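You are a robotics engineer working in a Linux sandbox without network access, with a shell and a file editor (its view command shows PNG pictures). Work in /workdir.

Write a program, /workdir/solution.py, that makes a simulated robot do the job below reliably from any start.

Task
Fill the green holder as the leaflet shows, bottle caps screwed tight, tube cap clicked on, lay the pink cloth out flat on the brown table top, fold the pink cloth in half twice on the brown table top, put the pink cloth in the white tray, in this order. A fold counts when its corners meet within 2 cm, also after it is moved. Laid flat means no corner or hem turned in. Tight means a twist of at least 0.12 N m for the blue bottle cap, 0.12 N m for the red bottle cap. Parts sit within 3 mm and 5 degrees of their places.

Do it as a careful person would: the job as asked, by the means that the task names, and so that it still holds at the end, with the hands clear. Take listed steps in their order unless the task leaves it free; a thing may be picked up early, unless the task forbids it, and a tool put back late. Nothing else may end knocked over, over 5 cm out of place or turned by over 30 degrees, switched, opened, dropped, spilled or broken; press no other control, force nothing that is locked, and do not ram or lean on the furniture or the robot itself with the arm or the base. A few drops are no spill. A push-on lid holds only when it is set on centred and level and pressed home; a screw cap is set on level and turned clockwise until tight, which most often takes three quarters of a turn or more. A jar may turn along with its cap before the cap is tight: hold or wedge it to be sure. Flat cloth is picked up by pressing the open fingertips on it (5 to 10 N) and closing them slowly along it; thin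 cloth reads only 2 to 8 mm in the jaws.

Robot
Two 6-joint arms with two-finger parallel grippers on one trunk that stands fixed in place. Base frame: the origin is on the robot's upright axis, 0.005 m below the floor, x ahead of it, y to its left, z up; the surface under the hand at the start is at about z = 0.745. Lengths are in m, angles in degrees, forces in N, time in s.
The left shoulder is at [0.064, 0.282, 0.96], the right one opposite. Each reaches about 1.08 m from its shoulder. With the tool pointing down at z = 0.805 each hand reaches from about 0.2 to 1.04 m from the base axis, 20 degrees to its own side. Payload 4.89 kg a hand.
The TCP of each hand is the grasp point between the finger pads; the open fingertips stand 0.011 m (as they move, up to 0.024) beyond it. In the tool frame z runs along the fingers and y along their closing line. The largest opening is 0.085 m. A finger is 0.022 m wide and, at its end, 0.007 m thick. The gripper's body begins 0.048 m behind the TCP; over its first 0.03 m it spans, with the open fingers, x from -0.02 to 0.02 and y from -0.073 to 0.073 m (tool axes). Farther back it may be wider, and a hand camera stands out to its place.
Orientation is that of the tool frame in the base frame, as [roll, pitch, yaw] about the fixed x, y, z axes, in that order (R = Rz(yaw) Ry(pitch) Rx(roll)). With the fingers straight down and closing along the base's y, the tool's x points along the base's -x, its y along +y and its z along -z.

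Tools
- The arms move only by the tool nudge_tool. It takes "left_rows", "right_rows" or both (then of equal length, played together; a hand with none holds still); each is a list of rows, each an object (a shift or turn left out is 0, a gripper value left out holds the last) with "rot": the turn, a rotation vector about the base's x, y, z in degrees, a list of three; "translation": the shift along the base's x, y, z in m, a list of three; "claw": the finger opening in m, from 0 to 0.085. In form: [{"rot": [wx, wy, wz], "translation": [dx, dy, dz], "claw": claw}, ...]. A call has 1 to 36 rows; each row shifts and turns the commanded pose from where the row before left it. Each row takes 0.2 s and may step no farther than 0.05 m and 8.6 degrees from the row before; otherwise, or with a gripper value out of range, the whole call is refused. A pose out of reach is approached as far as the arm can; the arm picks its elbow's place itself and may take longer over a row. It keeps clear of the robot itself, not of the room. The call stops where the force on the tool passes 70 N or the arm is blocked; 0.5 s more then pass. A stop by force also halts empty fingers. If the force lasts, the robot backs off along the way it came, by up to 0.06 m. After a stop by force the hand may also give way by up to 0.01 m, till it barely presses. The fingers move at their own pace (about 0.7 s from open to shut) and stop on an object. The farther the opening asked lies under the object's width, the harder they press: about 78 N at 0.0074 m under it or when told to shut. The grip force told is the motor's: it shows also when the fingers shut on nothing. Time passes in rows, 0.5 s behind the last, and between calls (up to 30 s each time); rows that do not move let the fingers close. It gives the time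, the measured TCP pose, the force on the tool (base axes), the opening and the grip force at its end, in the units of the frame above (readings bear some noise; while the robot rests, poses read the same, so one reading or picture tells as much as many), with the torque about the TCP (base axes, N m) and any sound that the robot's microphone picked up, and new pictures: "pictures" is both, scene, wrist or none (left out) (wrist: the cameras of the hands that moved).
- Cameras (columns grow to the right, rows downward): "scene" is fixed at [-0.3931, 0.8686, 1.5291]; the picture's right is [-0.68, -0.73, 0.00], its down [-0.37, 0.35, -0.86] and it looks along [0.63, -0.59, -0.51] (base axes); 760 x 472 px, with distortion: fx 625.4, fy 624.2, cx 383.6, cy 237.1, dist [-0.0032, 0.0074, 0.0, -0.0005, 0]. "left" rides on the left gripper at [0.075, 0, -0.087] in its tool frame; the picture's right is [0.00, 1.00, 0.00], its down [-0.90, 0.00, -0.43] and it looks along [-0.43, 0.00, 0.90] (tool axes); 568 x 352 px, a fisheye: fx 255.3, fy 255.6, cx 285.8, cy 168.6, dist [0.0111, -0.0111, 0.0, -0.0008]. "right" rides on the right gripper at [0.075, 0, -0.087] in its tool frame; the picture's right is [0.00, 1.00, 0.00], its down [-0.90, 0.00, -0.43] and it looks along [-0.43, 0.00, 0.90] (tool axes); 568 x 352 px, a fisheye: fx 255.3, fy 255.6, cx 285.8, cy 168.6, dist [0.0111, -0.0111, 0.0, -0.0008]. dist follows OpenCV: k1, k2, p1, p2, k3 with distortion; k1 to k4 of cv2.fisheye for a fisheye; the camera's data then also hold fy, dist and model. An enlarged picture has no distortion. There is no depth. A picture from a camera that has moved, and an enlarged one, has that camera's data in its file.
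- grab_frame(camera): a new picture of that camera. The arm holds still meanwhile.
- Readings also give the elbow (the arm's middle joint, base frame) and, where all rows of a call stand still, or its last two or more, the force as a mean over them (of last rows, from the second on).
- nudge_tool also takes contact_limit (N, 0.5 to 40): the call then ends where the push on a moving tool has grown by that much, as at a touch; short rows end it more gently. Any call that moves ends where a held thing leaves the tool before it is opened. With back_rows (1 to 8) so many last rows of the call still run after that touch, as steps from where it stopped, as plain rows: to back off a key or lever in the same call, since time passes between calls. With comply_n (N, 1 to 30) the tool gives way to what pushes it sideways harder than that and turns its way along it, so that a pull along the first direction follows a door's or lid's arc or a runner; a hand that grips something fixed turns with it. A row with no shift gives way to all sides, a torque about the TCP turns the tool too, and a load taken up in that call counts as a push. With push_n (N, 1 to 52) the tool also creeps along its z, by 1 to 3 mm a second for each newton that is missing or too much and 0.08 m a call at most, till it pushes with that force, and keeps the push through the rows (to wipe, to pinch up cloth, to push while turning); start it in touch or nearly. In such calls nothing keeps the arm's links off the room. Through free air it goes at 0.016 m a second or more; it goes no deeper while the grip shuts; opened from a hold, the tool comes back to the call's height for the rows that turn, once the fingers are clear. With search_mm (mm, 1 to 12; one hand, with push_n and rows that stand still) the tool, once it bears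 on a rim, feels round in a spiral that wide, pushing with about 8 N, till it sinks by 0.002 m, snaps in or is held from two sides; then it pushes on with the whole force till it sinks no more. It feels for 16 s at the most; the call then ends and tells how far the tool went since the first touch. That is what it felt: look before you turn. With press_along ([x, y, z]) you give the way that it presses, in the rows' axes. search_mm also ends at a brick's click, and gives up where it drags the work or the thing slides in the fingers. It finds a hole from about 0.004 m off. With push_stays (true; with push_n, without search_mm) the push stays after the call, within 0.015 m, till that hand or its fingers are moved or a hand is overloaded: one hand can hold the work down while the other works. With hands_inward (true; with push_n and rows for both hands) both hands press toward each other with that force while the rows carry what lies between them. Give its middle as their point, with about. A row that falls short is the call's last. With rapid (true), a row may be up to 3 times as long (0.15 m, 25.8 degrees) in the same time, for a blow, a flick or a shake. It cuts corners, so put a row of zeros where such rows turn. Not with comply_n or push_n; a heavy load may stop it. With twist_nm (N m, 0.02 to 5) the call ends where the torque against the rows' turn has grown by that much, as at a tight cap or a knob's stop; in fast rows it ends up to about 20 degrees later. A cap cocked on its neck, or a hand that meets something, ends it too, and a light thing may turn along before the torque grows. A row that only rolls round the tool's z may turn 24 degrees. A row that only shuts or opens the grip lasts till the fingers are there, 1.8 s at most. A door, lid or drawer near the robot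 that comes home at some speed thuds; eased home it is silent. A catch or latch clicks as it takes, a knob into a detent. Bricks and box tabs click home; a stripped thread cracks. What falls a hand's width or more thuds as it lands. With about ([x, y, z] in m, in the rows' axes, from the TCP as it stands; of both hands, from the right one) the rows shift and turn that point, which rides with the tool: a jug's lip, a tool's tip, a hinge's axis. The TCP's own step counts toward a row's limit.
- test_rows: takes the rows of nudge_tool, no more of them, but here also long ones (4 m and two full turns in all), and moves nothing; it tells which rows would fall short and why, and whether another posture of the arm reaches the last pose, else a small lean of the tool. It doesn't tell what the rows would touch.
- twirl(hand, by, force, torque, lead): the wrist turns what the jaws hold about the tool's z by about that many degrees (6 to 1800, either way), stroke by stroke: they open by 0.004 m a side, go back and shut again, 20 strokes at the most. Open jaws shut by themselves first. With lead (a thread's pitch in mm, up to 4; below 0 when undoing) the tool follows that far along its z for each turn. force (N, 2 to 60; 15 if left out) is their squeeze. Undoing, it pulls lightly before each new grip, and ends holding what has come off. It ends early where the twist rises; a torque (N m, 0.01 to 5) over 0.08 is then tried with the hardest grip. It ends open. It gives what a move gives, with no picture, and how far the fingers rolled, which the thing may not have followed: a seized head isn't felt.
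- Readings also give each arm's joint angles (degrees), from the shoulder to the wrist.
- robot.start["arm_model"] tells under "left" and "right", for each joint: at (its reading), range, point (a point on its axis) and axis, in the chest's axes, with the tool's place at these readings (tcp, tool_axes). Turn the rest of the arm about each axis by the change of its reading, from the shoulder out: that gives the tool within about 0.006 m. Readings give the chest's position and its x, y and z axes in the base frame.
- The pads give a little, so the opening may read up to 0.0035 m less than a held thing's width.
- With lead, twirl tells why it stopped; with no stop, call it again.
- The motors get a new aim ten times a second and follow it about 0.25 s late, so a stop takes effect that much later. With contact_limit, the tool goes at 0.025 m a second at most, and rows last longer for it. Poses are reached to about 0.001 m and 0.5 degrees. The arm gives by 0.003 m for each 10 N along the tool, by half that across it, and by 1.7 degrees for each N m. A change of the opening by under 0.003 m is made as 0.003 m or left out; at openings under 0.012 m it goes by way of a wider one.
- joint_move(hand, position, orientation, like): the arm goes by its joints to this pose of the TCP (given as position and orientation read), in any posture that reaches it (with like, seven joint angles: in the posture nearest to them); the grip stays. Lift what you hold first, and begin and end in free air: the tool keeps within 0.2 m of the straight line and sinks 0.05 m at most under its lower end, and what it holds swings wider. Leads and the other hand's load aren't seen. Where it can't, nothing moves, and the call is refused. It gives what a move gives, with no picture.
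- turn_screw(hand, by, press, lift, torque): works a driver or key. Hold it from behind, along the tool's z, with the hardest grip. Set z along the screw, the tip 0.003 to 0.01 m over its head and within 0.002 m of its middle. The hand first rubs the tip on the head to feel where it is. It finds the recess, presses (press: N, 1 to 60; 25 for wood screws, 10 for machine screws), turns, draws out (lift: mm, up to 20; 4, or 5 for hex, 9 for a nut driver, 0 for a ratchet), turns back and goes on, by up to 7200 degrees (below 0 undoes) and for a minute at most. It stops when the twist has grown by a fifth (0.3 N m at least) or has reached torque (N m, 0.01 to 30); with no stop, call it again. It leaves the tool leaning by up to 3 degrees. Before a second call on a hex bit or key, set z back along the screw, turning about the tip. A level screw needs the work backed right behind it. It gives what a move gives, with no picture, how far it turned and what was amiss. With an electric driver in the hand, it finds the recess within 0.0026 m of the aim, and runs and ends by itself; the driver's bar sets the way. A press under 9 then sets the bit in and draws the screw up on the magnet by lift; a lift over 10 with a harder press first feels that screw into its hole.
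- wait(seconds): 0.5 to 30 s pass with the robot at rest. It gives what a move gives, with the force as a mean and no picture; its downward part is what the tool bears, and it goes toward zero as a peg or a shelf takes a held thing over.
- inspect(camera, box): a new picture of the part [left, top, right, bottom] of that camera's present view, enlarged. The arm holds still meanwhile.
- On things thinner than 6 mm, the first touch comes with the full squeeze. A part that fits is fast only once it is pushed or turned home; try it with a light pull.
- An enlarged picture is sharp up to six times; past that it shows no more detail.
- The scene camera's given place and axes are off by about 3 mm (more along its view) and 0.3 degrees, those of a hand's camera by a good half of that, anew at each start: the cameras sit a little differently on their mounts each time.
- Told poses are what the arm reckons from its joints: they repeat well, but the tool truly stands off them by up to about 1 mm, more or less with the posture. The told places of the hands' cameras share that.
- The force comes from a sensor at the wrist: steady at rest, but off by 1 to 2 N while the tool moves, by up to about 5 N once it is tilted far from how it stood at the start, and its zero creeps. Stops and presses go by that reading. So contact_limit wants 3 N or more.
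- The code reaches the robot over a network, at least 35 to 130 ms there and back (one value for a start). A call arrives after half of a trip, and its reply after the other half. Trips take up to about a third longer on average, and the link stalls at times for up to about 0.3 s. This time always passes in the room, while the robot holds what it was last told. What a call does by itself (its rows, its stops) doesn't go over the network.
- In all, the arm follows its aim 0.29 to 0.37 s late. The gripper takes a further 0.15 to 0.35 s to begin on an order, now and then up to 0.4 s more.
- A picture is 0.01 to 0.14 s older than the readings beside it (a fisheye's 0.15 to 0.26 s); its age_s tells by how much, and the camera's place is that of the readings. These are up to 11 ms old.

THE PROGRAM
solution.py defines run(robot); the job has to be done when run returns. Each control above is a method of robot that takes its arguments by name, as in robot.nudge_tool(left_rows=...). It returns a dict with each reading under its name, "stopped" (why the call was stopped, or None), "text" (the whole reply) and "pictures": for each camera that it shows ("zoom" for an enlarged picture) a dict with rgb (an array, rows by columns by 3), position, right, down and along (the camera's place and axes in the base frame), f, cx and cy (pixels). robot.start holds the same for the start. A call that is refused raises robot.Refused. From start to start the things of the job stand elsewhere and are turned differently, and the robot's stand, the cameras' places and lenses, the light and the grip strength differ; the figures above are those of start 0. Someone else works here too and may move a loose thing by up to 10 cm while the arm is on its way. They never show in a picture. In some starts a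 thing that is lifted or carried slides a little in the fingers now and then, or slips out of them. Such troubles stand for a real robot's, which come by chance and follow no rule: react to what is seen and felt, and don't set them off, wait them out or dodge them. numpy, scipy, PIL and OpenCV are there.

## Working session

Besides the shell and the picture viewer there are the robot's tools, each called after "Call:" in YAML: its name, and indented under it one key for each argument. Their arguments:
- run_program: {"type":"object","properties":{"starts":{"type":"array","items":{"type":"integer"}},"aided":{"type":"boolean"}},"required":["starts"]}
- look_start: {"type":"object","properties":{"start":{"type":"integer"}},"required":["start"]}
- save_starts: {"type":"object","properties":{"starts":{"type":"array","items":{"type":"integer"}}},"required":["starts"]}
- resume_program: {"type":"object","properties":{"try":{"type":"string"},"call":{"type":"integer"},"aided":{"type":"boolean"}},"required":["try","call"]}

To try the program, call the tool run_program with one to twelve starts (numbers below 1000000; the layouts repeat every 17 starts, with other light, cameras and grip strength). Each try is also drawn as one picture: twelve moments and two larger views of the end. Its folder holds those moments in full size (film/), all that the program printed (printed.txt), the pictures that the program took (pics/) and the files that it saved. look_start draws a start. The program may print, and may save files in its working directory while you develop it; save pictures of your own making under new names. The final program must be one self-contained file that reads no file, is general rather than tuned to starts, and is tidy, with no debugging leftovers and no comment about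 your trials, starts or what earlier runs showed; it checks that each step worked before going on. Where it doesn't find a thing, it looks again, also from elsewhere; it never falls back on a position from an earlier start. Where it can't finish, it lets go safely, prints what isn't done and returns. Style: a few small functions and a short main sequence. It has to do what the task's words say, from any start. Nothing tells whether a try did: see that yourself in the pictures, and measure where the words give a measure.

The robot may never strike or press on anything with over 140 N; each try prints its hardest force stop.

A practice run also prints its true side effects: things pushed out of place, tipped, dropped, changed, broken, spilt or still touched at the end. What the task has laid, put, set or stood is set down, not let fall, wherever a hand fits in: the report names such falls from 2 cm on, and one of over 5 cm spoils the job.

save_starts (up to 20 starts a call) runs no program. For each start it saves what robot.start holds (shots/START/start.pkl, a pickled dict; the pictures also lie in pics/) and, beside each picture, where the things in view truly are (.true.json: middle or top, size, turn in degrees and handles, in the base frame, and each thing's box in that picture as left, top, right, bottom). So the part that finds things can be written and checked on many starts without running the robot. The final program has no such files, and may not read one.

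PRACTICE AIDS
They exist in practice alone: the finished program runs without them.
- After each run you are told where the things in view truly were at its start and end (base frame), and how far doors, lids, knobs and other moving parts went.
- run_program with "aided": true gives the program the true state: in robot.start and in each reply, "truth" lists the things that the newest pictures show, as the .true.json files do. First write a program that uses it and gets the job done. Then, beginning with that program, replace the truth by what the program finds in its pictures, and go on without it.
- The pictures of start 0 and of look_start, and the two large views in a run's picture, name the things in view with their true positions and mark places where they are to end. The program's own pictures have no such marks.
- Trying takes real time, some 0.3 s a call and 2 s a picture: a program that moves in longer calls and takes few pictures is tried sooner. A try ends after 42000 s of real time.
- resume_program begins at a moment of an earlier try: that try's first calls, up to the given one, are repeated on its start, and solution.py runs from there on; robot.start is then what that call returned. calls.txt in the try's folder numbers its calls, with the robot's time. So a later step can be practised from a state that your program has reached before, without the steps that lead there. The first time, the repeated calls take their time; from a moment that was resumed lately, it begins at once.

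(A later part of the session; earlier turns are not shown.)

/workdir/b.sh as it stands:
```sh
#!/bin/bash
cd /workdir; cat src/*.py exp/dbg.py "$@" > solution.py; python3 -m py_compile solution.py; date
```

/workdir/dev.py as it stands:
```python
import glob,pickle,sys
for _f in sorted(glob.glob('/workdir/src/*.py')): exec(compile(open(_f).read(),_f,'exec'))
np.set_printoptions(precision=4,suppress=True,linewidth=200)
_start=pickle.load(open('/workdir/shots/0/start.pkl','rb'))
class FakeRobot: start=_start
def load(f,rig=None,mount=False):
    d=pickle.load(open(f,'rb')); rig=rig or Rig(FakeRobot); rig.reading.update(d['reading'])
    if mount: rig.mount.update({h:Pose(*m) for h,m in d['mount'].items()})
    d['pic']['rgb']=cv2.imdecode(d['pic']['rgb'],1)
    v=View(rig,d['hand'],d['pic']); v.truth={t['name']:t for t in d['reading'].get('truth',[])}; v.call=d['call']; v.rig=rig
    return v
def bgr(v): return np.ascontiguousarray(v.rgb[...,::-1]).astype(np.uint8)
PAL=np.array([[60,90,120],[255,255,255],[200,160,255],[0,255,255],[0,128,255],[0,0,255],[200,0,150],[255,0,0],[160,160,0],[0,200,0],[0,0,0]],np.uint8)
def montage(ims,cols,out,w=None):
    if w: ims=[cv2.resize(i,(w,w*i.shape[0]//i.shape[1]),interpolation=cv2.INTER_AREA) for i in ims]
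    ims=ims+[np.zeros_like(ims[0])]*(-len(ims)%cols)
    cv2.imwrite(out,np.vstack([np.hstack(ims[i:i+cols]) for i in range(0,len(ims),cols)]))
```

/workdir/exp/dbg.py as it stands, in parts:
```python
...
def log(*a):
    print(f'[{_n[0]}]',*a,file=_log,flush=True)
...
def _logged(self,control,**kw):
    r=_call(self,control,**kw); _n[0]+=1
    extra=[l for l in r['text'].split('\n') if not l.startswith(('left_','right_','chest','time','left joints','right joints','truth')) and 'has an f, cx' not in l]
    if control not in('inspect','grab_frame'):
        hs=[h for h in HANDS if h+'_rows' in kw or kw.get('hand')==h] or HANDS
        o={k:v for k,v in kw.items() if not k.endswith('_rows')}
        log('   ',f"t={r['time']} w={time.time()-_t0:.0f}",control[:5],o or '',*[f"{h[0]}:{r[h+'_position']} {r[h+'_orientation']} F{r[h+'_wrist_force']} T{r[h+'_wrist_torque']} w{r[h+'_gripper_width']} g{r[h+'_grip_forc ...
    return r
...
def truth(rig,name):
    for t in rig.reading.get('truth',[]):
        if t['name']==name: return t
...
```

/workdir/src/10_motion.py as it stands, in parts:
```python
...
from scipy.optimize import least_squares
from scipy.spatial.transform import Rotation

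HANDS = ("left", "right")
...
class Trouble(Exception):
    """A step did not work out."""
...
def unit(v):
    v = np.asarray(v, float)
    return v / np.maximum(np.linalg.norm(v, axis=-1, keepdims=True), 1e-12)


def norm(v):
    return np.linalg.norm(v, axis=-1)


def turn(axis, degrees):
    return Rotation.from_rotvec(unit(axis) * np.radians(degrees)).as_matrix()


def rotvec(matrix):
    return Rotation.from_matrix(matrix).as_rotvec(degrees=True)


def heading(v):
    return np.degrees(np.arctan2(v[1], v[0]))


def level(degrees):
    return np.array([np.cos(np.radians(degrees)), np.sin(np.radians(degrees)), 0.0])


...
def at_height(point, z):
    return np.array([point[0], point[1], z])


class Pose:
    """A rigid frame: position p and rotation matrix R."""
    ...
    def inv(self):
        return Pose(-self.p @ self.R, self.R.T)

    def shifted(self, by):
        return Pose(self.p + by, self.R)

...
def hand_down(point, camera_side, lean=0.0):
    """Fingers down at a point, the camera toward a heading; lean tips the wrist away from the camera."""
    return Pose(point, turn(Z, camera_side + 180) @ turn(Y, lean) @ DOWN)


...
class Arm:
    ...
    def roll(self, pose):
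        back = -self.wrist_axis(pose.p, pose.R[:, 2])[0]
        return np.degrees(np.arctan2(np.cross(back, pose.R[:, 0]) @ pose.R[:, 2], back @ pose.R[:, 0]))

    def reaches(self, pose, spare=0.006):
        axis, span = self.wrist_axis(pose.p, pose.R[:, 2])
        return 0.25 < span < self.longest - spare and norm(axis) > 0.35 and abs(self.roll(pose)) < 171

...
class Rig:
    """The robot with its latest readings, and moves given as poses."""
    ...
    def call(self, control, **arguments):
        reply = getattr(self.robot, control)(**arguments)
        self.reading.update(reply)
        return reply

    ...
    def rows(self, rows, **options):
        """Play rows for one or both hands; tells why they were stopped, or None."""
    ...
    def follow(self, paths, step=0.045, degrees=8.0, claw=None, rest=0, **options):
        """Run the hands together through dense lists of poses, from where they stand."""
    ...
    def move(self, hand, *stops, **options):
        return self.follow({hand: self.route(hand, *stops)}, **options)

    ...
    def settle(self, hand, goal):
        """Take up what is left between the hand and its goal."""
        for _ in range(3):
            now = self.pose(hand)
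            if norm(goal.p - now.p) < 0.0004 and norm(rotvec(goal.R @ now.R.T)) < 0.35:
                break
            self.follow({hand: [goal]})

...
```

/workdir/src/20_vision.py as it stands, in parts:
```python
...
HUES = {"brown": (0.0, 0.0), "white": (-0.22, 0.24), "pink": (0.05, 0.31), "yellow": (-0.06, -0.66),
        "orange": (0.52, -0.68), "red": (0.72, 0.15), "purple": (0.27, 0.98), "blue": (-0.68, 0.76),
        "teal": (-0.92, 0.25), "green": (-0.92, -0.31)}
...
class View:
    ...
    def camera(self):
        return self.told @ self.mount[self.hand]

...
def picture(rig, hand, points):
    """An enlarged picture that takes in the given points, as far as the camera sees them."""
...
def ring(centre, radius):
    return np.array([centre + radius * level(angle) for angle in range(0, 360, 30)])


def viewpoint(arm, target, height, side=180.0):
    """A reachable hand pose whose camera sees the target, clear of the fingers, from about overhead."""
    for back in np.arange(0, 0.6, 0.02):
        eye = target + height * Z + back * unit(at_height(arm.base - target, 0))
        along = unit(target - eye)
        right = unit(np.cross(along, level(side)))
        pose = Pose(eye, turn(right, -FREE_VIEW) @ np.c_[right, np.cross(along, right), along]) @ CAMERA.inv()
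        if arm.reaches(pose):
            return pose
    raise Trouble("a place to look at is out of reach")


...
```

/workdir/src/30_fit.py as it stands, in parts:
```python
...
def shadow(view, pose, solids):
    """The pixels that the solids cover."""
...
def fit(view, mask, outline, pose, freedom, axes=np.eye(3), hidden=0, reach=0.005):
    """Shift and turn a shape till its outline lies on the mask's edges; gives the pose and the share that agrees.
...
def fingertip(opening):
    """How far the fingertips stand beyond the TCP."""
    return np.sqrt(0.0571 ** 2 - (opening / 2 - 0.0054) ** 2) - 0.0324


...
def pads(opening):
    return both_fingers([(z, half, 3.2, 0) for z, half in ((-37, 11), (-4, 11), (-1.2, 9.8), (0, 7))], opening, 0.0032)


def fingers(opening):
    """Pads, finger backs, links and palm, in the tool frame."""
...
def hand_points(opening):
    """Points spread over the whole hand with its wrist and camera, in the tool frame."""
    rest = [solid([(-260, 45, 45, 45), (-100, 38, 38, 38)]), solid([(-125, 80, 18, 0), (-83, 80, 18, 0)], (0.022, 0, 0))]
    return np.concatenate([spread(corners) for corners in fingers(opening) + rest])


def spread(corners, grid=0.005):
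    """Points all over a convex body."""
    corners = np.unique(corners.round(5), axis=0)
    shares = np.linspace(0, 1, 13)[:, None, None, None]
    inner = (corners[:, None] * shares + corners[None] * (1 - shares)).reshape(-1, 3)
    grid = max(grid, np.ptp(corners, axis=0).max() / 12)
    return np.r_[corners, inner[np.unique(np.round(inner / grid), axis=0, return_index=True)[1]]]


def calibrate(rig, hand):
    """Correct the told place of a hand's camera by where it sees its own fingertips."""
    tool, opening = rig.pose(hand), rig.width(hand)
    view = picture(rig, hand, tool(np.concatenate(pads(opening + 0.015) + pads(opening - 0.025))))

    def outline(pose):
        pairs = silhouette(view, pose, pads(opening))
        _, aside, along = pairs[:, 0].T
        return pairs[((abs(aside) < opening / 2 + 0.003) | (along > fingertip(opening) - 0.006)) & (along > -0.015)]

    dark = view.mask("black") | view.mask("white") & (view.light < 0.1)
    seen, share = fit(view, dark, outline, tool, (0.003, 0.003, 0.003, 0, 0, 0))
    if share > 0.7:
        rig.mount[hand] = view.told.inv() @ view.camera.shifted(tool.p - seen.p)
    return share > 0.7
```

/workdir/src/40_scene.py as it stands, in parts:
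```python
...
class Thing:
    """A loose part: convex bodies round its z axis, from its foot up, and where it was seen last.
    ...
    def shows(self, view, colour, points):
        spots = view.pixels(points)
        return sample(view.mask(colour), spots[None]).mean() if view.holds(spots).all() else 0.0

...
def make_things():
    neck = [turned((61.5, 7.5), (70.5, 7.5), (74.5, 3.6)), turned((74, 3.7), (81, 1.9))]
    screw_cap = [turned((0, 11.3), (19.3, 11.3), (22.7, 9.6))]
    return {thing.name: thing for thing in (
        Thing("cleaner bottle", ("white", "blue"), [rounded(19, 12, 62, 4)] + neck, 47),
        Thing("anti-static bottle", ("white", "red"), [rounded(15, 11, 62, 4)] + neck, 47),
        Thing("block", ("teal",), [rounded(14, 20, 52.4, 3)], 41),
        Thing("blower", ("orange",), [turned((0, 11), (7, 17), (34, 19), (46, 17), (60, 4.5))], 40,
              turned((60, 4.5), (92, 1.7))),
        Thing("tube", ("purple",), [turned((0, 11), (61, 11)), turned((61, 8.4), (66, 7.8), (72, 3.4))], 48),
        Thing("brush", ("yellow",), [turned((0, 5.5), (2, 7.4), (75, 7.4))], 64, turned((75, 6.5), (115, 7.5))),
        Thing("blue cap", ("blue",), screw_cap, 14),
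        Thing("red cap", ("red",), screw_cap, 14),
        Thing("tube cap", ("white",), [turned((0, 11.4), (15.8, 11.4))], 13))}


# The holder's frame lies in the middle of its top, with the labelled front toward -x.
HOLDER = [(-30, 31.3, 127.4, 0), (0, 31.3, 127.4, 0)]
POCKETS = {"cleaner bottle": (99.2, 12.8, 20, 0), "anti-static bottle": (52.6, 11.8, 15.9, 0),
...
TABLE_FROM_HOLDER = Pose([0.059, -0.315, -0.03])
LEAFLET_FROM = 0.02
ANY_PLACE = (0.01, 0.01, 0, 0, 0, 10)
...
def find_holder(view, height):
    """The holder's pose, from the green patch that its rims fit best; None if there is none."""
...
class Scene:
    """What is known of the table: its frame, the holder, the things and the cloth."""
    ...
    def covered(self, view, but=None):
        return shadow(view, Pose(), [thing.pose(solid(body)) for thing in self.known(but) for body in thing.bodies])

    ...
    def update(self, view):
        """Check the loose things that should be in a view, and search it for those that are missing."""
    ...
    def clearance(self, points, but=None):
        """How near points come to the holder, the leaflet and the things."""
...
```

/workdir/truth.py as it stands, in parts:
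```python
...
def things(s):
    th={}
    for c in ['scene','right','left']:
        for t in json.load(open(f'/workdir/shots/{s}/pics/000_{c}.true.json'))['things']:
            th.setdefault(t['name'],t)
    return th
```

```bash
cd /workdir && python3 - <<'E'
p='/workdir/src/40_scene.py'; s=open(p).read()
old=s[s.index('HOLDER = '):s.index('LEAFLET_FROM = ')]
new='''HOLDER = [(-26, 31, 126, 0), (0, 31, 126, 0)]
POCKETS = {"cleaner bottle": (98, 12.7, 19.7, 0), "anti-static bottle": (52, 11.7, 15.7, 0),
           "brush": (18, 8.7, 8.7, 8.7), "tube": (-12, 11.7, 11.7, 11.7),
           "blower": (-54, 19.7, 19.7, 19.7), "block": (-101, 20.7, 14.7, 0)}
POCKET_DEPTH = 0.022
TABLE_FROM_HOLDER = Pose([0.059, -0.315, -0.026])
'''
s=s.replace(old,new)
s=s.replace('''    inner = (corners[:, None] * shares + corners[None] * (1 - shares)).reshape(-1, 3)''','''XX''')
open(p,'w').write(s)
p='/workdir/src/30_fit.py'; s=open(p).read()
old=s[s.index('def spread'):s.index('def calibrate')]
new='''def spread(corners):
    """Points all over the surface of a convex body."""
    shares = np.array([(a, b, 12 - a - b) for a in range(13) for b in range(13 - a)]) / 12
    points = (shares @ corners[ConvexHull(corners).simplices]).reshape(-1, 3)
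    grid = np.clip(np.ptp(corners, axis=0).max() / 12, 0.003, 0.012)
    return np.r_[np.unique(corners, axis=0), points[np.unique(np.round(points / grid), axis=0, return_index=True)[1]]]


'''
s=s.replace(old,new); open(p,'w').write(s)
p='/workdir/src/10_motion.py'; s=open(p).read()
s=s.replace("from scipy.spatial.transform","from scipy.spatial import ConvexHull\nfrom scipy.spatial.transform"); open(p,'w').write(s)
E
cat > src/50_kit.py <<'E'


# ---------------------------------------------------------------- filling the holder

HAND = "left"
CAPS = {"blue cap": "cleaner bottle", "red cap": "anti-static bottle", "tube cap": "tube"}
CAP_SEAT = 0.062
OVERHEAD = 0.135


@dataclass
class Grip:
    """A way to take a thing: the tool in the thing's frame, the width held and the opening to come with."""
    tool: Pose
    width: float
    opening: float


def travel(rig, scene, goal, held=None, **options):
    """Up, across and down: the empty hand over everything, a held thing no higher than the way asks."""
    start, points = rig.pose(HAND), hand_points(round(max(rig.width(HAND), options.get("claw", 0)), 2))
    if held:
        points = np.r_[points, (start.inv() @ held.pose)(held.points)]
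    for height in scene.z + np.arange(0.04 if held else OVERHEAD, 0.2, 0.015):
        up, over = (pose.shifted(Z * max(0, height - pose(points)[:, 2].min())) for pose in (start, goal))
        way = [rig.arm[HAND].between(up, over, share) for share in np.linspace(0, 1, 21)]
        way = [pose.shifted(Z * max(0, height - pose(points)[:, 2].min())) for pose in way]
        if not held or min(scene.clearance(pose(points), held) for pose in way) > 0.01:
            break
    stopped = rig.follow({HAND: way + [goal]}, step=0.035 if held else 0.045, rest=2, **options)
    if held:
        held.pose = rig.pose(HAND) @ start.inv() @ held.pose
    if stopped:
        raise Trouble("the hand was stopped on its way: " + stopped)


def look_at(rig, scene, target, radius, height, aside=np.zeros(3)):
    travel(rig, scene, viewpoint(rig.arm[HAND], target, height, aside=aside))
    return picture(rig, HAND, ring(target, radius))


def find_scene(rig):
    """Find the holder from high up, then measure it, and with it the table, from close by."""
    height = rig.pose(HAND).p[2] + 0.12
    for spot in ([0.68, 0.27], [0.78, 0.15], [0.6, 0.4], [0.6, 0.05]):
        target = np.r_[spot, 0.77]
        rig.move(HAND, viewpoint(rig.arm[HAND], target, height - target[2]), rest=2)
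        holder = find_holder(picture(rig, HAND, ring(target, 0.3)), target[2])
        if holder:
            view = look_at(rig, Scene(holder), holder.p, 0.15, 0.22)
            holder, share = fit_holder(view, holder, (0.005, 0.005, 0.01, 0, 0, 2))
            if share > 0.55:
                return Scene(holder)
    raise Trouble("the green holder was not found")


def survey(rig, scene, wanted):
    """Look over the table, from further places as long as a wanted thing is missing."""
    for number, spot in enumerate(((-0.17, 0.4), (-0.17, 0.12), (-0.1, 0.28), (-0.25, 0.28), (-0.05, 0.5), (-0.1, 0.0))):
        if number >= 2 and all(thing.pose for thing in wanted):
            break
        scene.update(look_at(rig, scene, scene.table([*spot, 0]), 0.21, 0.36))


def locate(rig, scene, thing):
    """See a thing and its neighbours from straight above, and which side its label is on."""
    for _ in range(3):
        if not thing.pose:
            survey(rig, scene, [thing])
        if thing.pose:
            middle = thing.pose(Z * thing.height / 2)
            scene.update(look_at(rig, scene, at_height(middle, scene.z), 0.13, 0.26))
        if thing.pose and norm(thing.pose(Z * thing.height / 2) - middle) < 0.03:
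            if len(thing.colours) < 2 or not thing.upright or find_label(rig, scene, thing):
                return
    raise Trouble(f"the {thing.name} was not found")


def find_label(rig, scene, thing):
    """Look at a wide face of a standing bottle and turn its frame so that the label is on -y."""
    for side in sorted((-1, 1), key=lambda side: side * thing.pose.R[0, 1]):
        face = thing.pose([(x, side * thing.half[1], z) for x in (-0.007, 0, 0.007) for z in np.arange(0.032, 0.052, 0.003)])
        view = look_at(rig, scene, face.mean(axis=0), 0.05, 0.22, aside=side * 0.09 * thing.pose.R[:, 1])
        plain, labelled = (thing.shows(view, colour, face) for colour in thing.colours)
        if thing.fit(view, thing.pose, ANY_PLACE)[1] > 0.4 and (labelled > 0.35 or plain > 0.8):
            if (labelled > 0.35) != (side < 0):
                thing.pose = thing.pose @ Pose(R=turn(Z, 180))
            return True
    return False


def grips(thing, z):
    """Ways to take a thing where it is, with level jaws across its axis and the fingertips off the table."""
    axis = thing.pose.R[:, 2]
    if abs(axis[2]) > 0.7:
        closings = [thing.pose.R @ level(spin) for spin in range(0, 360, 20 if thing.round else 90)]
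    else:
        closings = [side * unit(np.cross(axis, Z)) for side in (1, -1)]
    for closing, lean, room in itertools.product(closings, (0, 15, 30, -15, 45, -30, -45, 60), (0.018, 0.01)):
        closing = unit(at_height(closing, 0))
        width = 2 * (thing.half[0] if thing.round else thing.half @ abs(closing @ thing.pose.R)[:2])
        tool = hand_down(thing.pose(Z * thing.hold), heading(closing) + 90, lean)
        tool = tool.shifted(tool.R[:, 2] * (0.01 - fingertip(width)))
        tool = tool.shifted(Z * max(0, z + 0.002 - tool(np.concatenate(pads(width)))[:, 2].min()))
        if tool(hand_points(round(width + room, 3)))[:, 2].min() > z + 0.001:
            yield Grip(thing.pose.inv() @ tool, width, width + room)


def backed_off(tool, thing):
    """The tool drawn back along its z till the fingertips are clear of the thing's top."""
    local = (tool.inv() @ thing.pose)(thing.corners)
    between = local[abs(local[:, 0]) < 0.025, 2].min(initial=0.01)
    return tool.shifted(tool.R[:, 2] * (between - 0.034))


def room_for(rig, scene, thing, tool, opening):
    """The clearance of the hand at a pose and on its way there; negative if it is out of reach."""
    way = [tool.shifted(-tool.R[:, 2] * back) for back in (0, 0.025, 0.05)]
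    if not all(rig.arm[HAND].reaches(pose) for pose in way + [way[-1].shifted(Z * 0.04)]):
        return -1.0
    return min(scene.clearance(pose(hand_points(round(opening, 3))), thing) for pose in way)


def plan(rig, scene, thing, goals):
    """The grip and goal pose that leave the hand most room at both ends; None if it fits nowhere."""
    best, best_score = None, -np.inf
    for grip in grips(thing, scene.z):
        taking = thing.pose @ grip.tool
        here = room_for(rig, scene, thing, taking, grip.opening)
        for goal in goals if here > 0.001 else ():
            putting = goal @ grip.tool
            leans = np.degrees(np.arccos(np.clip([-taking.R[2, 2], -putting.R[2, 2]], -1, 1)))
            rolls = np.array([rig.arm[HAND].roll(taking), rig.arm[HAND].roll(putting)])
            score = (min(here, 0.012) + (grip.opening - grip.width) / 3 - grip.width / 4
                     - norm(leans) * 3e-4 - abs(rolls).sum() * 1e-5 - 0.003 * abs(putting.R[:, 1] @ scene.holder.R[:, 1]))
            if score + 0.012 > best_score and putting(hand_points(round(grip.width, 3)))[:, 2].min() > scene.z + 0.001:
                there = room_for(rig, scene, thing, putting, grip.width + 0.008)
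                if there > 0.001 and score + min(there, 0.012) > best_score:
                    best, best_score = (grip, goal), score + min(there, 0.012)
    return best


def near_view(rig, *clouds):
    points = np.concatenate(clouds)
    return picture(rig, HAND, points + unit(points - points.mean(axis=0)) * 0.012)


def pick(rig, scene, thing, grip):
    """Hover, check that the thing is still there, and take it."""
    travel(rig, scene, backed_off(thing.pose @ grip.tool, thing), claw=grip.opening)
    pose, share = thing.fit(near_view(rig, thing.pose(thing.corners)), thing.pose, (0.002, 0.002, 0, 0, 0, 2))
    if share < 0.4:
        raise Trouble(f"the {thing.name} is no longer where it was")
    thing.pose = pose
    rig.follow({HAND: [backed_off(pose @ grip.tool, thing)]})
    if rig.follow({HAND: [pose @ grip.tool]}, step=0.005, contact_limit=5):
        raise Trouble(f"the fingers met something at the {thing.name}")
    rig.settle(HAND, pose @ grip.tool)
    rig.grip([HAND], grip.width - 0.004)
    if not holding(rig, grip):
        raise Trouble(f"the {thing.name} is not in the jaws")
    tool = rig.pose(HAND)
    thing.pose = pose.shifted(tool.R[:, 1] * ((tool.p - pose(Z * thing.hold)) @ tool.R[:, 1]))


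def holding(rig, grip):
    return abs(rig.width(HAND) - grip.width) < 0.0045 and rig.reading[HAND + "_grip_force"] > 6


def move_held(rig, thing, goal, **options):
    """Bring a held thing straight to a pose, and keep track of it."""
    held = rig.pose(HAND).inv() @ thing.pose
    stopped = rig.follow({HAND: [goal @ held.inv()]}, **options)
    thing.pose = rig.pose(HAND) @ held
    return stopped


def let_go(rig, thing, opening):
    rig.grip([HAND], opening)
    rig.follow({HAND: [backed_off(rig.pose(HAND), thing)]}, step=0.012)


def goals_of(scene, thing):
    """The poses in which a thing is home: labels to the front, round things turned any way."""
    if thing.name in CAPS:
        home = Pose(scene.things[CAPS[thing.name]].pose(Z * CAP_SEAT), scene.holder.R)
    else:
        home = scene.holder @ Pose([0, POCKETS[thing.name][0] / 1000, -POCKET_DEPTH], turn(Z, -90))
    spins = range(0, 360, 10 if thing.round else 360 if len(thing.colours) > 1 else 180)
    return [home @ Pose(R=turn(Z, spin)) for spin in spins]


def line_up(rig, scene, thing, goal, above):
    """Hold the thing over its place, seeing both in one picture; gives the goal as seen from there."""
    under = scene.things.get(CAPS.get(thing.name))
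    for _ in range(3):
        mouth = goal(Z * (above - 0.007))
        view = near_view(rig, thing.pose(thing.corners), ring(mouth, 0.03))
        tool = rig.pose(HAND)
        thing.pose, share = thing.fit(view, thing.pose, (0.001, 0.0003, 0.003, 0.1, 1.5, 0.1), axes=tool.R)
        if share < 0.35:
            raise Trouble(f"the {thing.name} has shifted in the jaws")
        if under:
            seen, share = under.fit(view, under.pose, (0.001, 0.001, 0.0005, 0, 0, 0), hidden=scene.covered(view, under))
            goal, under.pose = goal.shifted(seen.p - under.pose.p), seen
        else:
            seen, share = fit_holder(view, scene.holder, (0.002, 0.002, 0.001, 0, 0, 0), scene.covered(view))
            goal, scene.holder = goal.shifted(seen.p - scene.holder.p), seen
        off = norm(goal.shifted(Z * above).p - thing.pose.p)
        move_held(rig, thing, goal.shifted(Z * above), rest=2)
        if off < 0.0015:
            break
    return goal


def lower_home(rig, thing, goal, slack):
    """Lower a held thing till it sits; feel for the opening if it lands on the rim."""
    move_held(rig, thing, goal.shifted(-Z * 0.003), step=0.003, contact_limit=8)
    if thing.pose.p[2] > goal.p[2] + slack:
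        held = rig.pose(HAND).inv() @ thing.pose
        rig.rows({HAND: [{}] * 3}, push_n=12, search_mm=4, press_along=[0, 0, -1])
        thing.pose = rig.pose(HAND) @ held
    if thing.pose.p[2] > goal.p[2] + slack:
        raise Trouble(f"the {thing.name} does not go in")


def install(rig, scene, thing):
    """Take a thing from the table and set it in its pocket or on its neck."""
    locate(rig, scene, thing)
    chosen = plan(rig, scene, thing, goals_of(scene, thing))
    if not chosen:
        raise Trouble(f"the hand has no room to take the {thing.name}")
    grip, goal = chosen
    above = 0.007 + (scene.things[CAPS[thing.name]].height - CAP_SEAT if thing.name in CAPS else POCKET_DEPTH)
    pick(rig, scene, thing, grip)
    travel(rig, scene, goal.shifted(Z * above) @ thing.pose.inv() @ rig.pose(HAND), thing)
    goal = line_up(rig, scene, thing, goal, above)
    lower_home(rig, thing, goal, 0.008)
    return grip, goal
E
python3 - <<'E'
p='/workdir/src/20_vision.py'; s=open(p).read()
s=s.replace('''def viewpoint(arm, target, height, side=180.0):
    """A reachable hand pose whose camera sees the target, clear of the fingers, from about overhead."""''','''def viewpoint(arm, target, height, side=180.0, aside=np.zeros(3)):
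    """A reachable hand pose whose camera sees the target, clear of the fingers, from about overhead."""''')
s=s.replace("eye = target + height * Z + back","eye = target + height * Z + aside + back")
open(p,'w').write(s)
E
cat > exp/k0.py <<'E'
NAMES={'cleaner bottle':'cleaner dropper bottle','anti-static bottle':'anti-static dropper bottle','block':'teal polishing block','blower':'orange dust blower','tube':'purple swab tube','brush':'yellow dusting brush','blue cap':'blue bottle cap','red cap':'red bottle cap','tube cap':'white tube cap'}
def ps(p): return f"{np.round(p.p*1000,1).tolist()} z{np.round(p.R[:,2],3).tolist()} yaw{heading(p.R[:,0]):.1f}" if p else None
_tfit=Thing.fit
def _tf(self,view,pose,freedom,**kw):
    r=_tfit(self,view,pose,freedom,**kw)
    if freedom!=ANY_PLACE: log('  FIT',self.name,'v',view.id,f'{r[1]:.2f}','d',np.round((r[0].p-pose.p)*1000,1),np.round(rotvec(r[0].R@pose.R.T),1))
    return r
Thing.fit=_tf
_fh=fit_holder
def fit_holder(view,pose,*a,**kw):
    r=_fh(view,pose,*a,**kw); log('  FIT holder v',view.id,f'{r[1]:.2f}','d',np.round((r[0].p-pose.p)*1000,1)); return r
_plan=plan
def plan(rig,scene,thing,goals):
    t=time.process_time(); r=_plan(rig,scene,thing,goals)
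    if r:
        g,goal=r; a,b=thing.pose@g.tool,goal@g.tool
        log('PLAN',thing.name,ps(thing.pose),f'w{g.width:.3f} o{g.opening:.3f}','take',ps(a),f'{room_for(rig,scene,thing,a,g.opening):.4f}','put',ps(b),f'{room_for(rig,scene,thing,b,g.width+.008):.4f}',f'{time.process_time()-t:.1f}s')
    return r
def tr(rig,thing,tag=''):
    t=truth(rig,NAMES[thing.name])
    log('TRUE',tag,thing.name,t and (t['centre'],t['yaw'],t['tilt'],t['foot_top_z']),'mine',thing.pose and (thing.pose(Z*thing.height/2),ps(thing.pose)))
E
cat > exp/e7.py <<'E'
def run(robot):
    rig=Rig(robot)
    for h in HANDS: log(calibrate(rig,h),rig.mount[h].p)
    rig.move('right',hand_down([0.45,-0.45,1.05],180))
    scene=find_scene(rig); log('z',scene.z)
    survey(rig,scene,list(scene.things.values()))
    for th in scene.things.values(): log(th.name,ps(th.pose))
    for n in ('cleaner bottle','anti-static bottle','blue cap','red cap','brush','tube','tube cap','blower','block'):
        th=scene.things[n]
        grip,goal=install(rig,scene,th); log('SEAT',n,(th.pose.p-goal.p)*1000)
        if n in('blue cap','red cap'):
            rig.call('grab_frame',camera='left'); tr(rig,th,'set')
            r=rig.call('twirl',hand='left',by=720,force=15,torque=0.18,lead=2.0); log(r['text'][-600:])
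        if n=='tube cap':
            rig.grip(['left'],0.0)
            r=rig.call('nudge_tool',left_rows=[{}]*8,push_n=50); log(r['text'][-600:])
        let_go(rig,th,grip.width+0.008); th.home=True
        rig.call('wait',seconds=.5); near_view(rig,th.pose(th.corners)); rig.call('grab_frame',camera='left'); tr(rig,th,'home')
E
./b.sh exp/k0.py exp/e7.py
```

```text
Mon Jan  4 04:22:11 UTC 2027
```

Call:
run_program:
  starts: [0]
  aided: true

```text
start 0: the program crashed; ended at 66 s after 52 calls; force stops 0; side effects: none; picture: runs/012_start0/film.png
truly, at the start (base frame, m): cleaner dropper bottle middle [0.561, 0.352, 0.786], turned 115.0 degrees; anti-static dropper bottle middle [0.578, 0.288, 0.786], turned 144.0 degrees; yellow dusting brush middle [0.502, 0.246, 0.752], turned 94.0 degrees; purple swab tube middle [0.445, 0.389, 0.781], turned -179.0 degrees; orange dust blower middle [0.478, 0.055, 0.791], turned 39.0 degrees; teal polishing block middle [0.612, 0.113, 0.771], turned -70.0 degrees; blue bottle cap middle [0.64, 0.057, 0.757], turned 42.0 degrees; red bottle cap middle [0.622, 0.224, 0.757], turned -147.0 degrees; white tube cap middle [0.551, 0.164, 0.753], turned -112.0 degrees; pink cloth middle [0.674, -0.115, 0.762], its own corners [[0.675, -0.05, 0.746], [0.745, -0.127, 0.746], [0.755, -0.22, 0.746], [0.593, -0.125, 0.746]], 31% lying open; brown table top top [0.764, -0.073, 0.745], turned -85.0 degrees; tray top [0.644, -0.415, 0.749], turned -85.0 degrees; white tray middle [0.644, -0.415, 0.755], turned -85.0 degrees; wiping kit leaflet middle [0.933, 0.184, 0.878], turned -72.0 degrees
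truly, at the end (base frame, m): cleaner dropper bottle middle [0.668, 0.333, 0.79], turned 95.0 degrees; anti-static dropper bottle middle [0.578, 0.288, 0.786], turned 144.0 degrees; yellow dusting brush middle [0.502, 0.246, 0.752], turned 94.0 degrees; purple swab tube middle [0.445, 0.389, 0.781], turned -179.0 degrees; orange dust blower middle [0.478, 0.055, 0.791], turned 39.0 degrees; teal polishing block middle [0.612, 0.113, 0.771], turned -70.0 degrees; blue bottle cap middle [0.64, 0.057, 0.757], turned 42.0 degrees; red bottle cap middle [0.622, 0.224, 0.757], turned -147.0 degrees; white tube cap middle [0.551, 0.164, 0.753], turned -112.0 degrees; pink cloth middle [0.674, -0.115, 0.762], its own corners [[0.675, -0.05, 0.746], [0.745, -0.127, 0.746], [0.755, -0.22, 0.746], [0.593, -0.125, 0.746]], 31% lying open; brown table top top [0.764, -0.073, 0.745], turned -85.0 degrees; tray top [0.644, -0.415, 0.749], turned -85.0 degrees; wiping kit leaflet middle [0.933, 0.184, 0.878], turned -72.0 degrees; white tray middle [0.644, -0.415, 0.755], turned -85.0 degrees; ceiling clip middle [0.634, 0.752, 0.772], turned -85.0 degrees; ceiling clip middle [0.578, 0.747, 0.772], turned -85.0 degrees
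Traceback (most recent call last):
  File "solution.py", line 1011, in run
    grip,goal=install(rig,scene,th); log('SEAT',n,(th.pose.p-goal.p)*1000)
              ~~~~~~~^^^^^^^^^^^^^^
  File "solution.py", line 856, in install
    locate(rig, scene, thing)
    ~~~~~~^^^^^^^^^^^^^^^^^^^
  File "solution.py", line 703, in locate
    raise Trouble(f"the {thing.name} was not found")
<run_path>.Trouble: the anti-static bottle was not found
```

```bash
cd /workdir && cat > lg.sh <<'E'
#!/bin/bash
# lg.sh run [pattern] : log lines without plain calls
grep -vE '^\[[0-9]+\]     t=' runs/$1/log.txt | cut -c1-${2:-260}
E
chmod +x lg.sh; ./lg.sh 012_start0; ls runs/012_start0
```

```text
[1] True [-0.0003  0.0011 -0.0012]
[2] True [-0.0025  0.0002 -0.0009]
[5]   FIT holder v 2 0.95 d [-6.  -0.6  0.9]
[5]   FIT holder v 2 0.59 d [-6.1 -0.2  1.4]
[5]   FIT holder v 2 0.01 d [ 3.5 -8.6 14.9]
[5]   FIT holder v 2 0.00 d [ 8.3  0.8 14.8]
[7]   FIT holder v 3 0.97 d [0.4 0.1 0.5]
[7] z 0.7454553390203309
[11] cleaner bottle [562.1, 351.9, 745.5] z[0.0, 0.0, 1.0] yaw115.3
[11] anti-static bottle [578.6, 287.5, 745.5] z[0.0, 0.0, 1.0] yaw143.9
[11] block [613.3, 112.4, 745.5] z[0.0, 0.0, 1.0] yaw110.4
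[11] blower [479.6, 54.6, 745.5] z[0.0, 0.0, 1.0] yaw1.2
[11] tube [445.0, 390.3, 745.5] z[0.0, 0.0, 1.0] yaw4.7
[11] brush [498.8, 304.2, 752.9] z[0.067, -0.998, 0.0] yaw3.9
[11] blue cap [641.0, 57.0, 745.5] z[0.0, 0.0, 1.0] yaw12.5
[11] red cap [623.3, 224.7, 745.5] z[0.0, 0.0, 1.0] yaw4.1
[11] tube cap [551.9, 164.5, 745.5] z[0.0, 0.0, 1.0] yaw-0.5
[15] PLAN cleaner bottle [562.1, 351.8, 745.5] z[0.0, 0.0, 1.0] yaw-64.9 w0.024 o0.042 take [562.1, 351.8, 806.8] z[0.0, 0.0, -1.0] yaw115.1 0.0384 put [669.4, 333.0, 810.8] z[0.0, 0.0, -1.0] yaw94.9 0.0156 0.5s
[17]   FIT cleaner bottle v 8 0.95 d [ 0.1 -1.3  0. ] [ 0.  0. -0.]
[25]   FIT cleaner bottle v 9 0.85 d [0.3 1.2 1.1] [ 0.2 -0.2 -0.1]
[25]   FIT holder v 9 0.67 d [-0.3 -1.   0.3]
[27]   FIT cleaner bottle v 10 0.85 d [ 0.  -0.1 -0.3] [ 0.1 -0.  -0. ]
[27]   FIT holder v 10 0.68 d [-0.1 -0.  -0. ]
[29] SEAT cleaner bottle [0.2834 0.2756 0.487 ]
[34] TRUE home cleaner bottle ([0.668, 0.333, 0.79], 95.0, 0, [0.749, 0.83]) mine (array([0.6691, 0.3322, 0.7907]), '[669.2, 332.2, 750.2] z[-0.004, -0.001, 1.0] yaw-85.0')
calls.txt
film
film.png
log.txt
pics
printed.txt
solution.py
view000.pkl
view001.pkl
view002.pkl
view003.pkl
view004.pkl
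view005.pkl
view006.pkl
view007.pkl
view008.pkl
view009.pkl
view010.pkl
view011.pkl
view012.pkl
view013.pkl
view014.pkl
view015.pkl
view016.pkl
view017.pkl
view018.pkl
view019.pkl
view020.pkl
```

```bash
cd /workdir && python3 - <<'E'
from dev import *
vs=[load(f'runs/012_start0/view{i:03d}.pkl') for i in (6,7,8,9,11,12,13,14)]
montage([bgr(v) for v in vs],4,'v/a.png',450)
E
```

```text
(no output)
```

View /workdir/v/a.png

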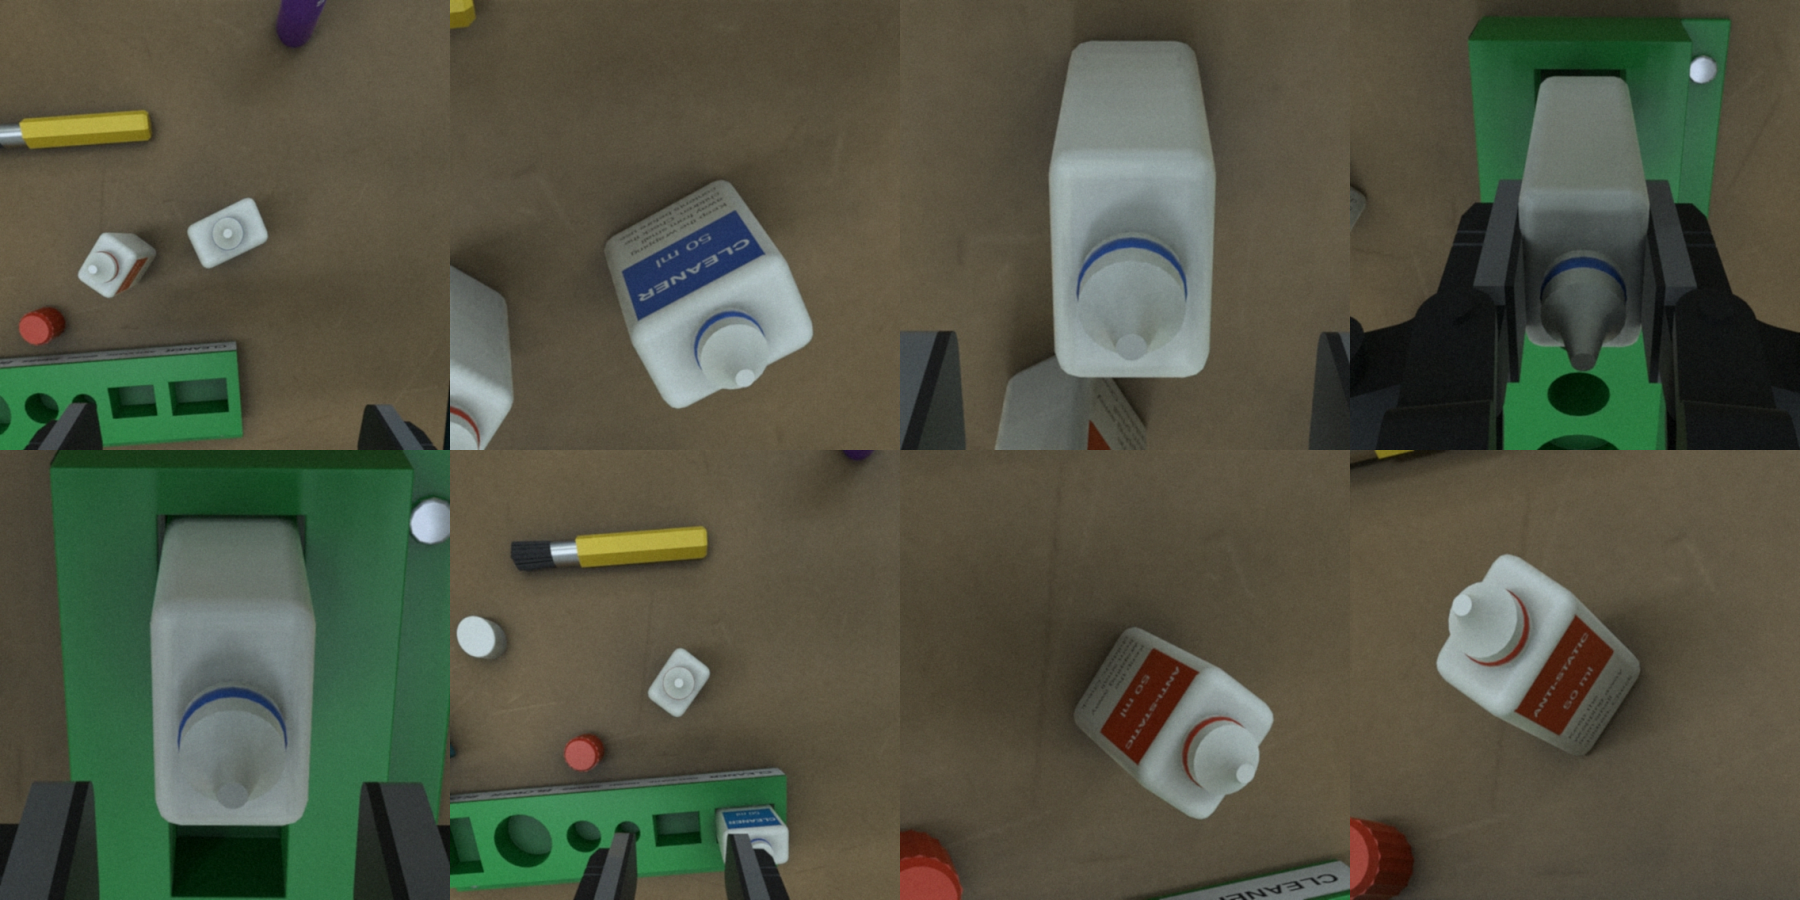

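```bash
cd /workdir; python3 - <<'E'
from dev import *
vs=[load(f'runs/012_start0/view{i:03d}.pkl') for i in (7,8,9,11,12,13,14)]+[load('runs/009_start16/view022.pkl')]
montage([PAL[v.colours] for v in vs],4,'v/a.png',350)
v=vs[5]
for p in ((255,290),(225,330),(290,310),(400,330),(150,300),(220,240)): print(p,v.rgb[p[1],p[0]],v.hue[p[1],p[0]],v.light[p[1],p[0]])
E
```

```text
(255, 290) [69. 70. 61.] [-0.1009  0.1108] -0.096959114
(225, 330) [69. 71. 62.] [-0.1075  0.1219] -0.06946993
(290, 310) [68. 24. 10.] [ 0.854 -0.544] -0.9728224
(400, 330) [124. 132. 131.] [-0.1633  0.2373] 0.5391779
(150, 300) [67. 59. 45.] [ 0.0128 -0.0106] -0.23005247
(220, 240) [58. 53. 40.] [-0.0088 -0.0197] -0.3310876
```

View /workdir/v/a.png

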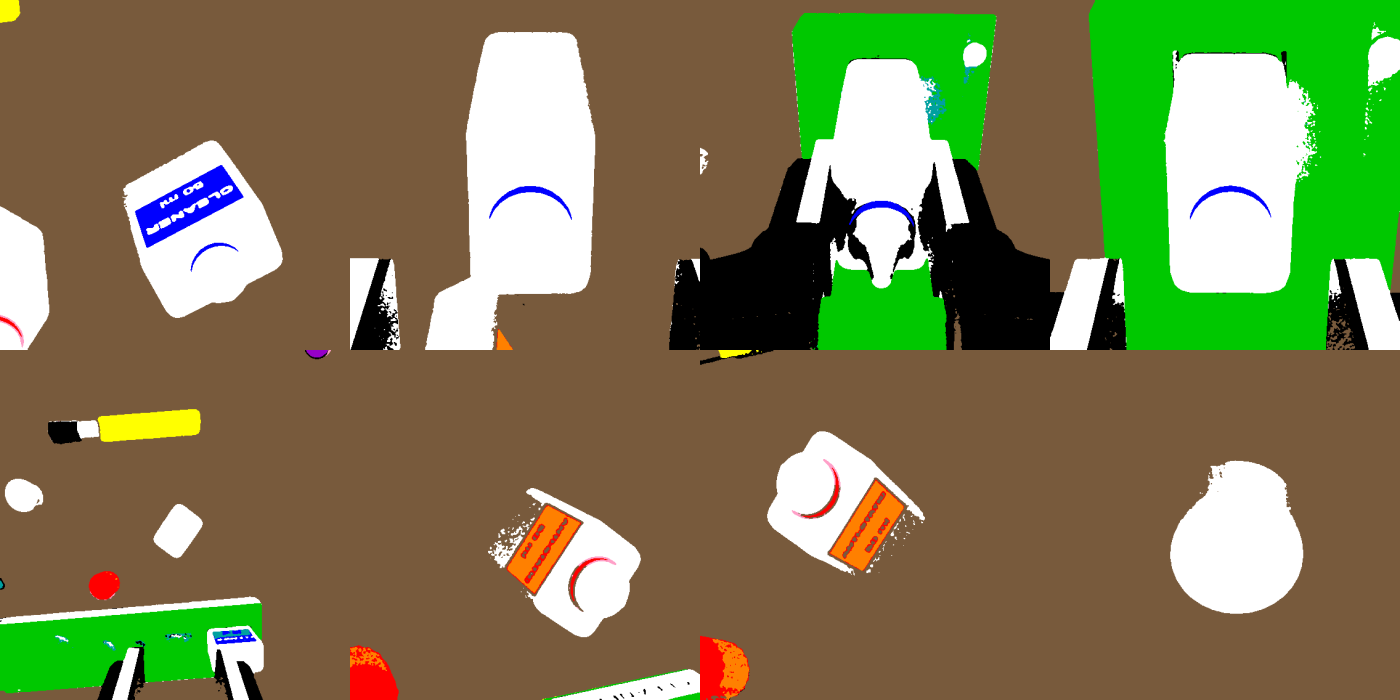

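```bash
cd /workdir && cat > hues.py <<'E'
from dev import *
import dev,sys
exec(open('exp/k0.py').read().split('\n')[0])
TH=make_things()
def true_pose(n,t):
    if n=='brush':
        if abs(t['tilt']-90)>3: return None
        ax=-level(t['yaw']); return Pose(np.array(t['centre'])-ax*.0575,np.c_[Z,np.cross(ax,Z),ax])
    if t['tilt']>2: return None
    return Pose(at_height(t['centre'],t['foot_top_z'][0]+.0004),turn(Z,t['yaw']))
data={n:[] for n in list(TH)+['table']}
fs=sorted(sum([glob.glob(f'runs/{r}*/view*.pkl') for r in sys.argv[1:]],[]))
for f in fs:
    v=load(f,mount=True)
    if not v.truth or v.f<400: continue
    P={n:true_pose(n,v.truth[NAMES[n]]) for n in TH if NAMES[n] in v.truth}; P={n:p for n,p in P.items() if p}
    sh={n:shadow(v,p,TH[n].solids) for n,p in P.items()}
    hand=cv2.dilate(shadow(v,v.tool,fingers(v.opening)),np.ones((25,25)))
    for n,p in P.items():
        k=int(0.006*v.f/norm(p.p-v.camera.p))|1
        oth=sum([s for m,s in sh.items() if m!=n],hand)
        m=(cv2.erode(sh[n],np.ones((k,k)))>0)&(cv2.dilate(oth,np.ones((k,k)))==0)
        if m.sum()>50 and p.p[0]<v.camera.p[0]+.2:
            h=np.c_[v.hue[m],v.light[m]]; data[n].append(h[np.random.choice(len(h),150)])
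    m=norm(v.hue)<.15; h=np.c_[v.hue[m],v.light[m]]
    if len(h): data['table'].append(h[np.random.choice(len(h),150)])
col={'cleaner bottle':(255,200,200),'anti-static bottle':(200,200,255),'block':(160,160,0),'blower':(0,128,255),'tube':(200,0,150),'brush':(0,255,255),'blue cap':(255,60,0),'red cap':(0,0,255),'tube cap':(255,255,255),'table':(60,120,160)}
im=np.zeros((900,900,3),np.uint8); px=lambda h:(int(450+h[0]*260),int(450-h[1]*260))
for g in np.arange(-1.5,1.6,.5): cv2.line(im,px((g,-2)),px((g,2)),(50,50,50)); cv2.line(im,px((-2,g)),px((2,g)),(50,50,50))
for n,d in data.items():
    for h in np.concatenate(d): cv2.circle(im,px(h),0,col[n])
for n,h in HUES.items():
    for q in np.reshape(h,(-1,2)): cv2.circle(im,px(q),5,(0,255,0),1)
cv2.imwrite('v/a.png',im); print(len(fs)); print(np.percentile(norm(np.concatenate(data['table'])[:,:2]),[50,80,90,95]))
E
python3 hues.py 009 010 011 012
```

```text
137
[0.0197 0.0368 0.0499 0.0674]
```

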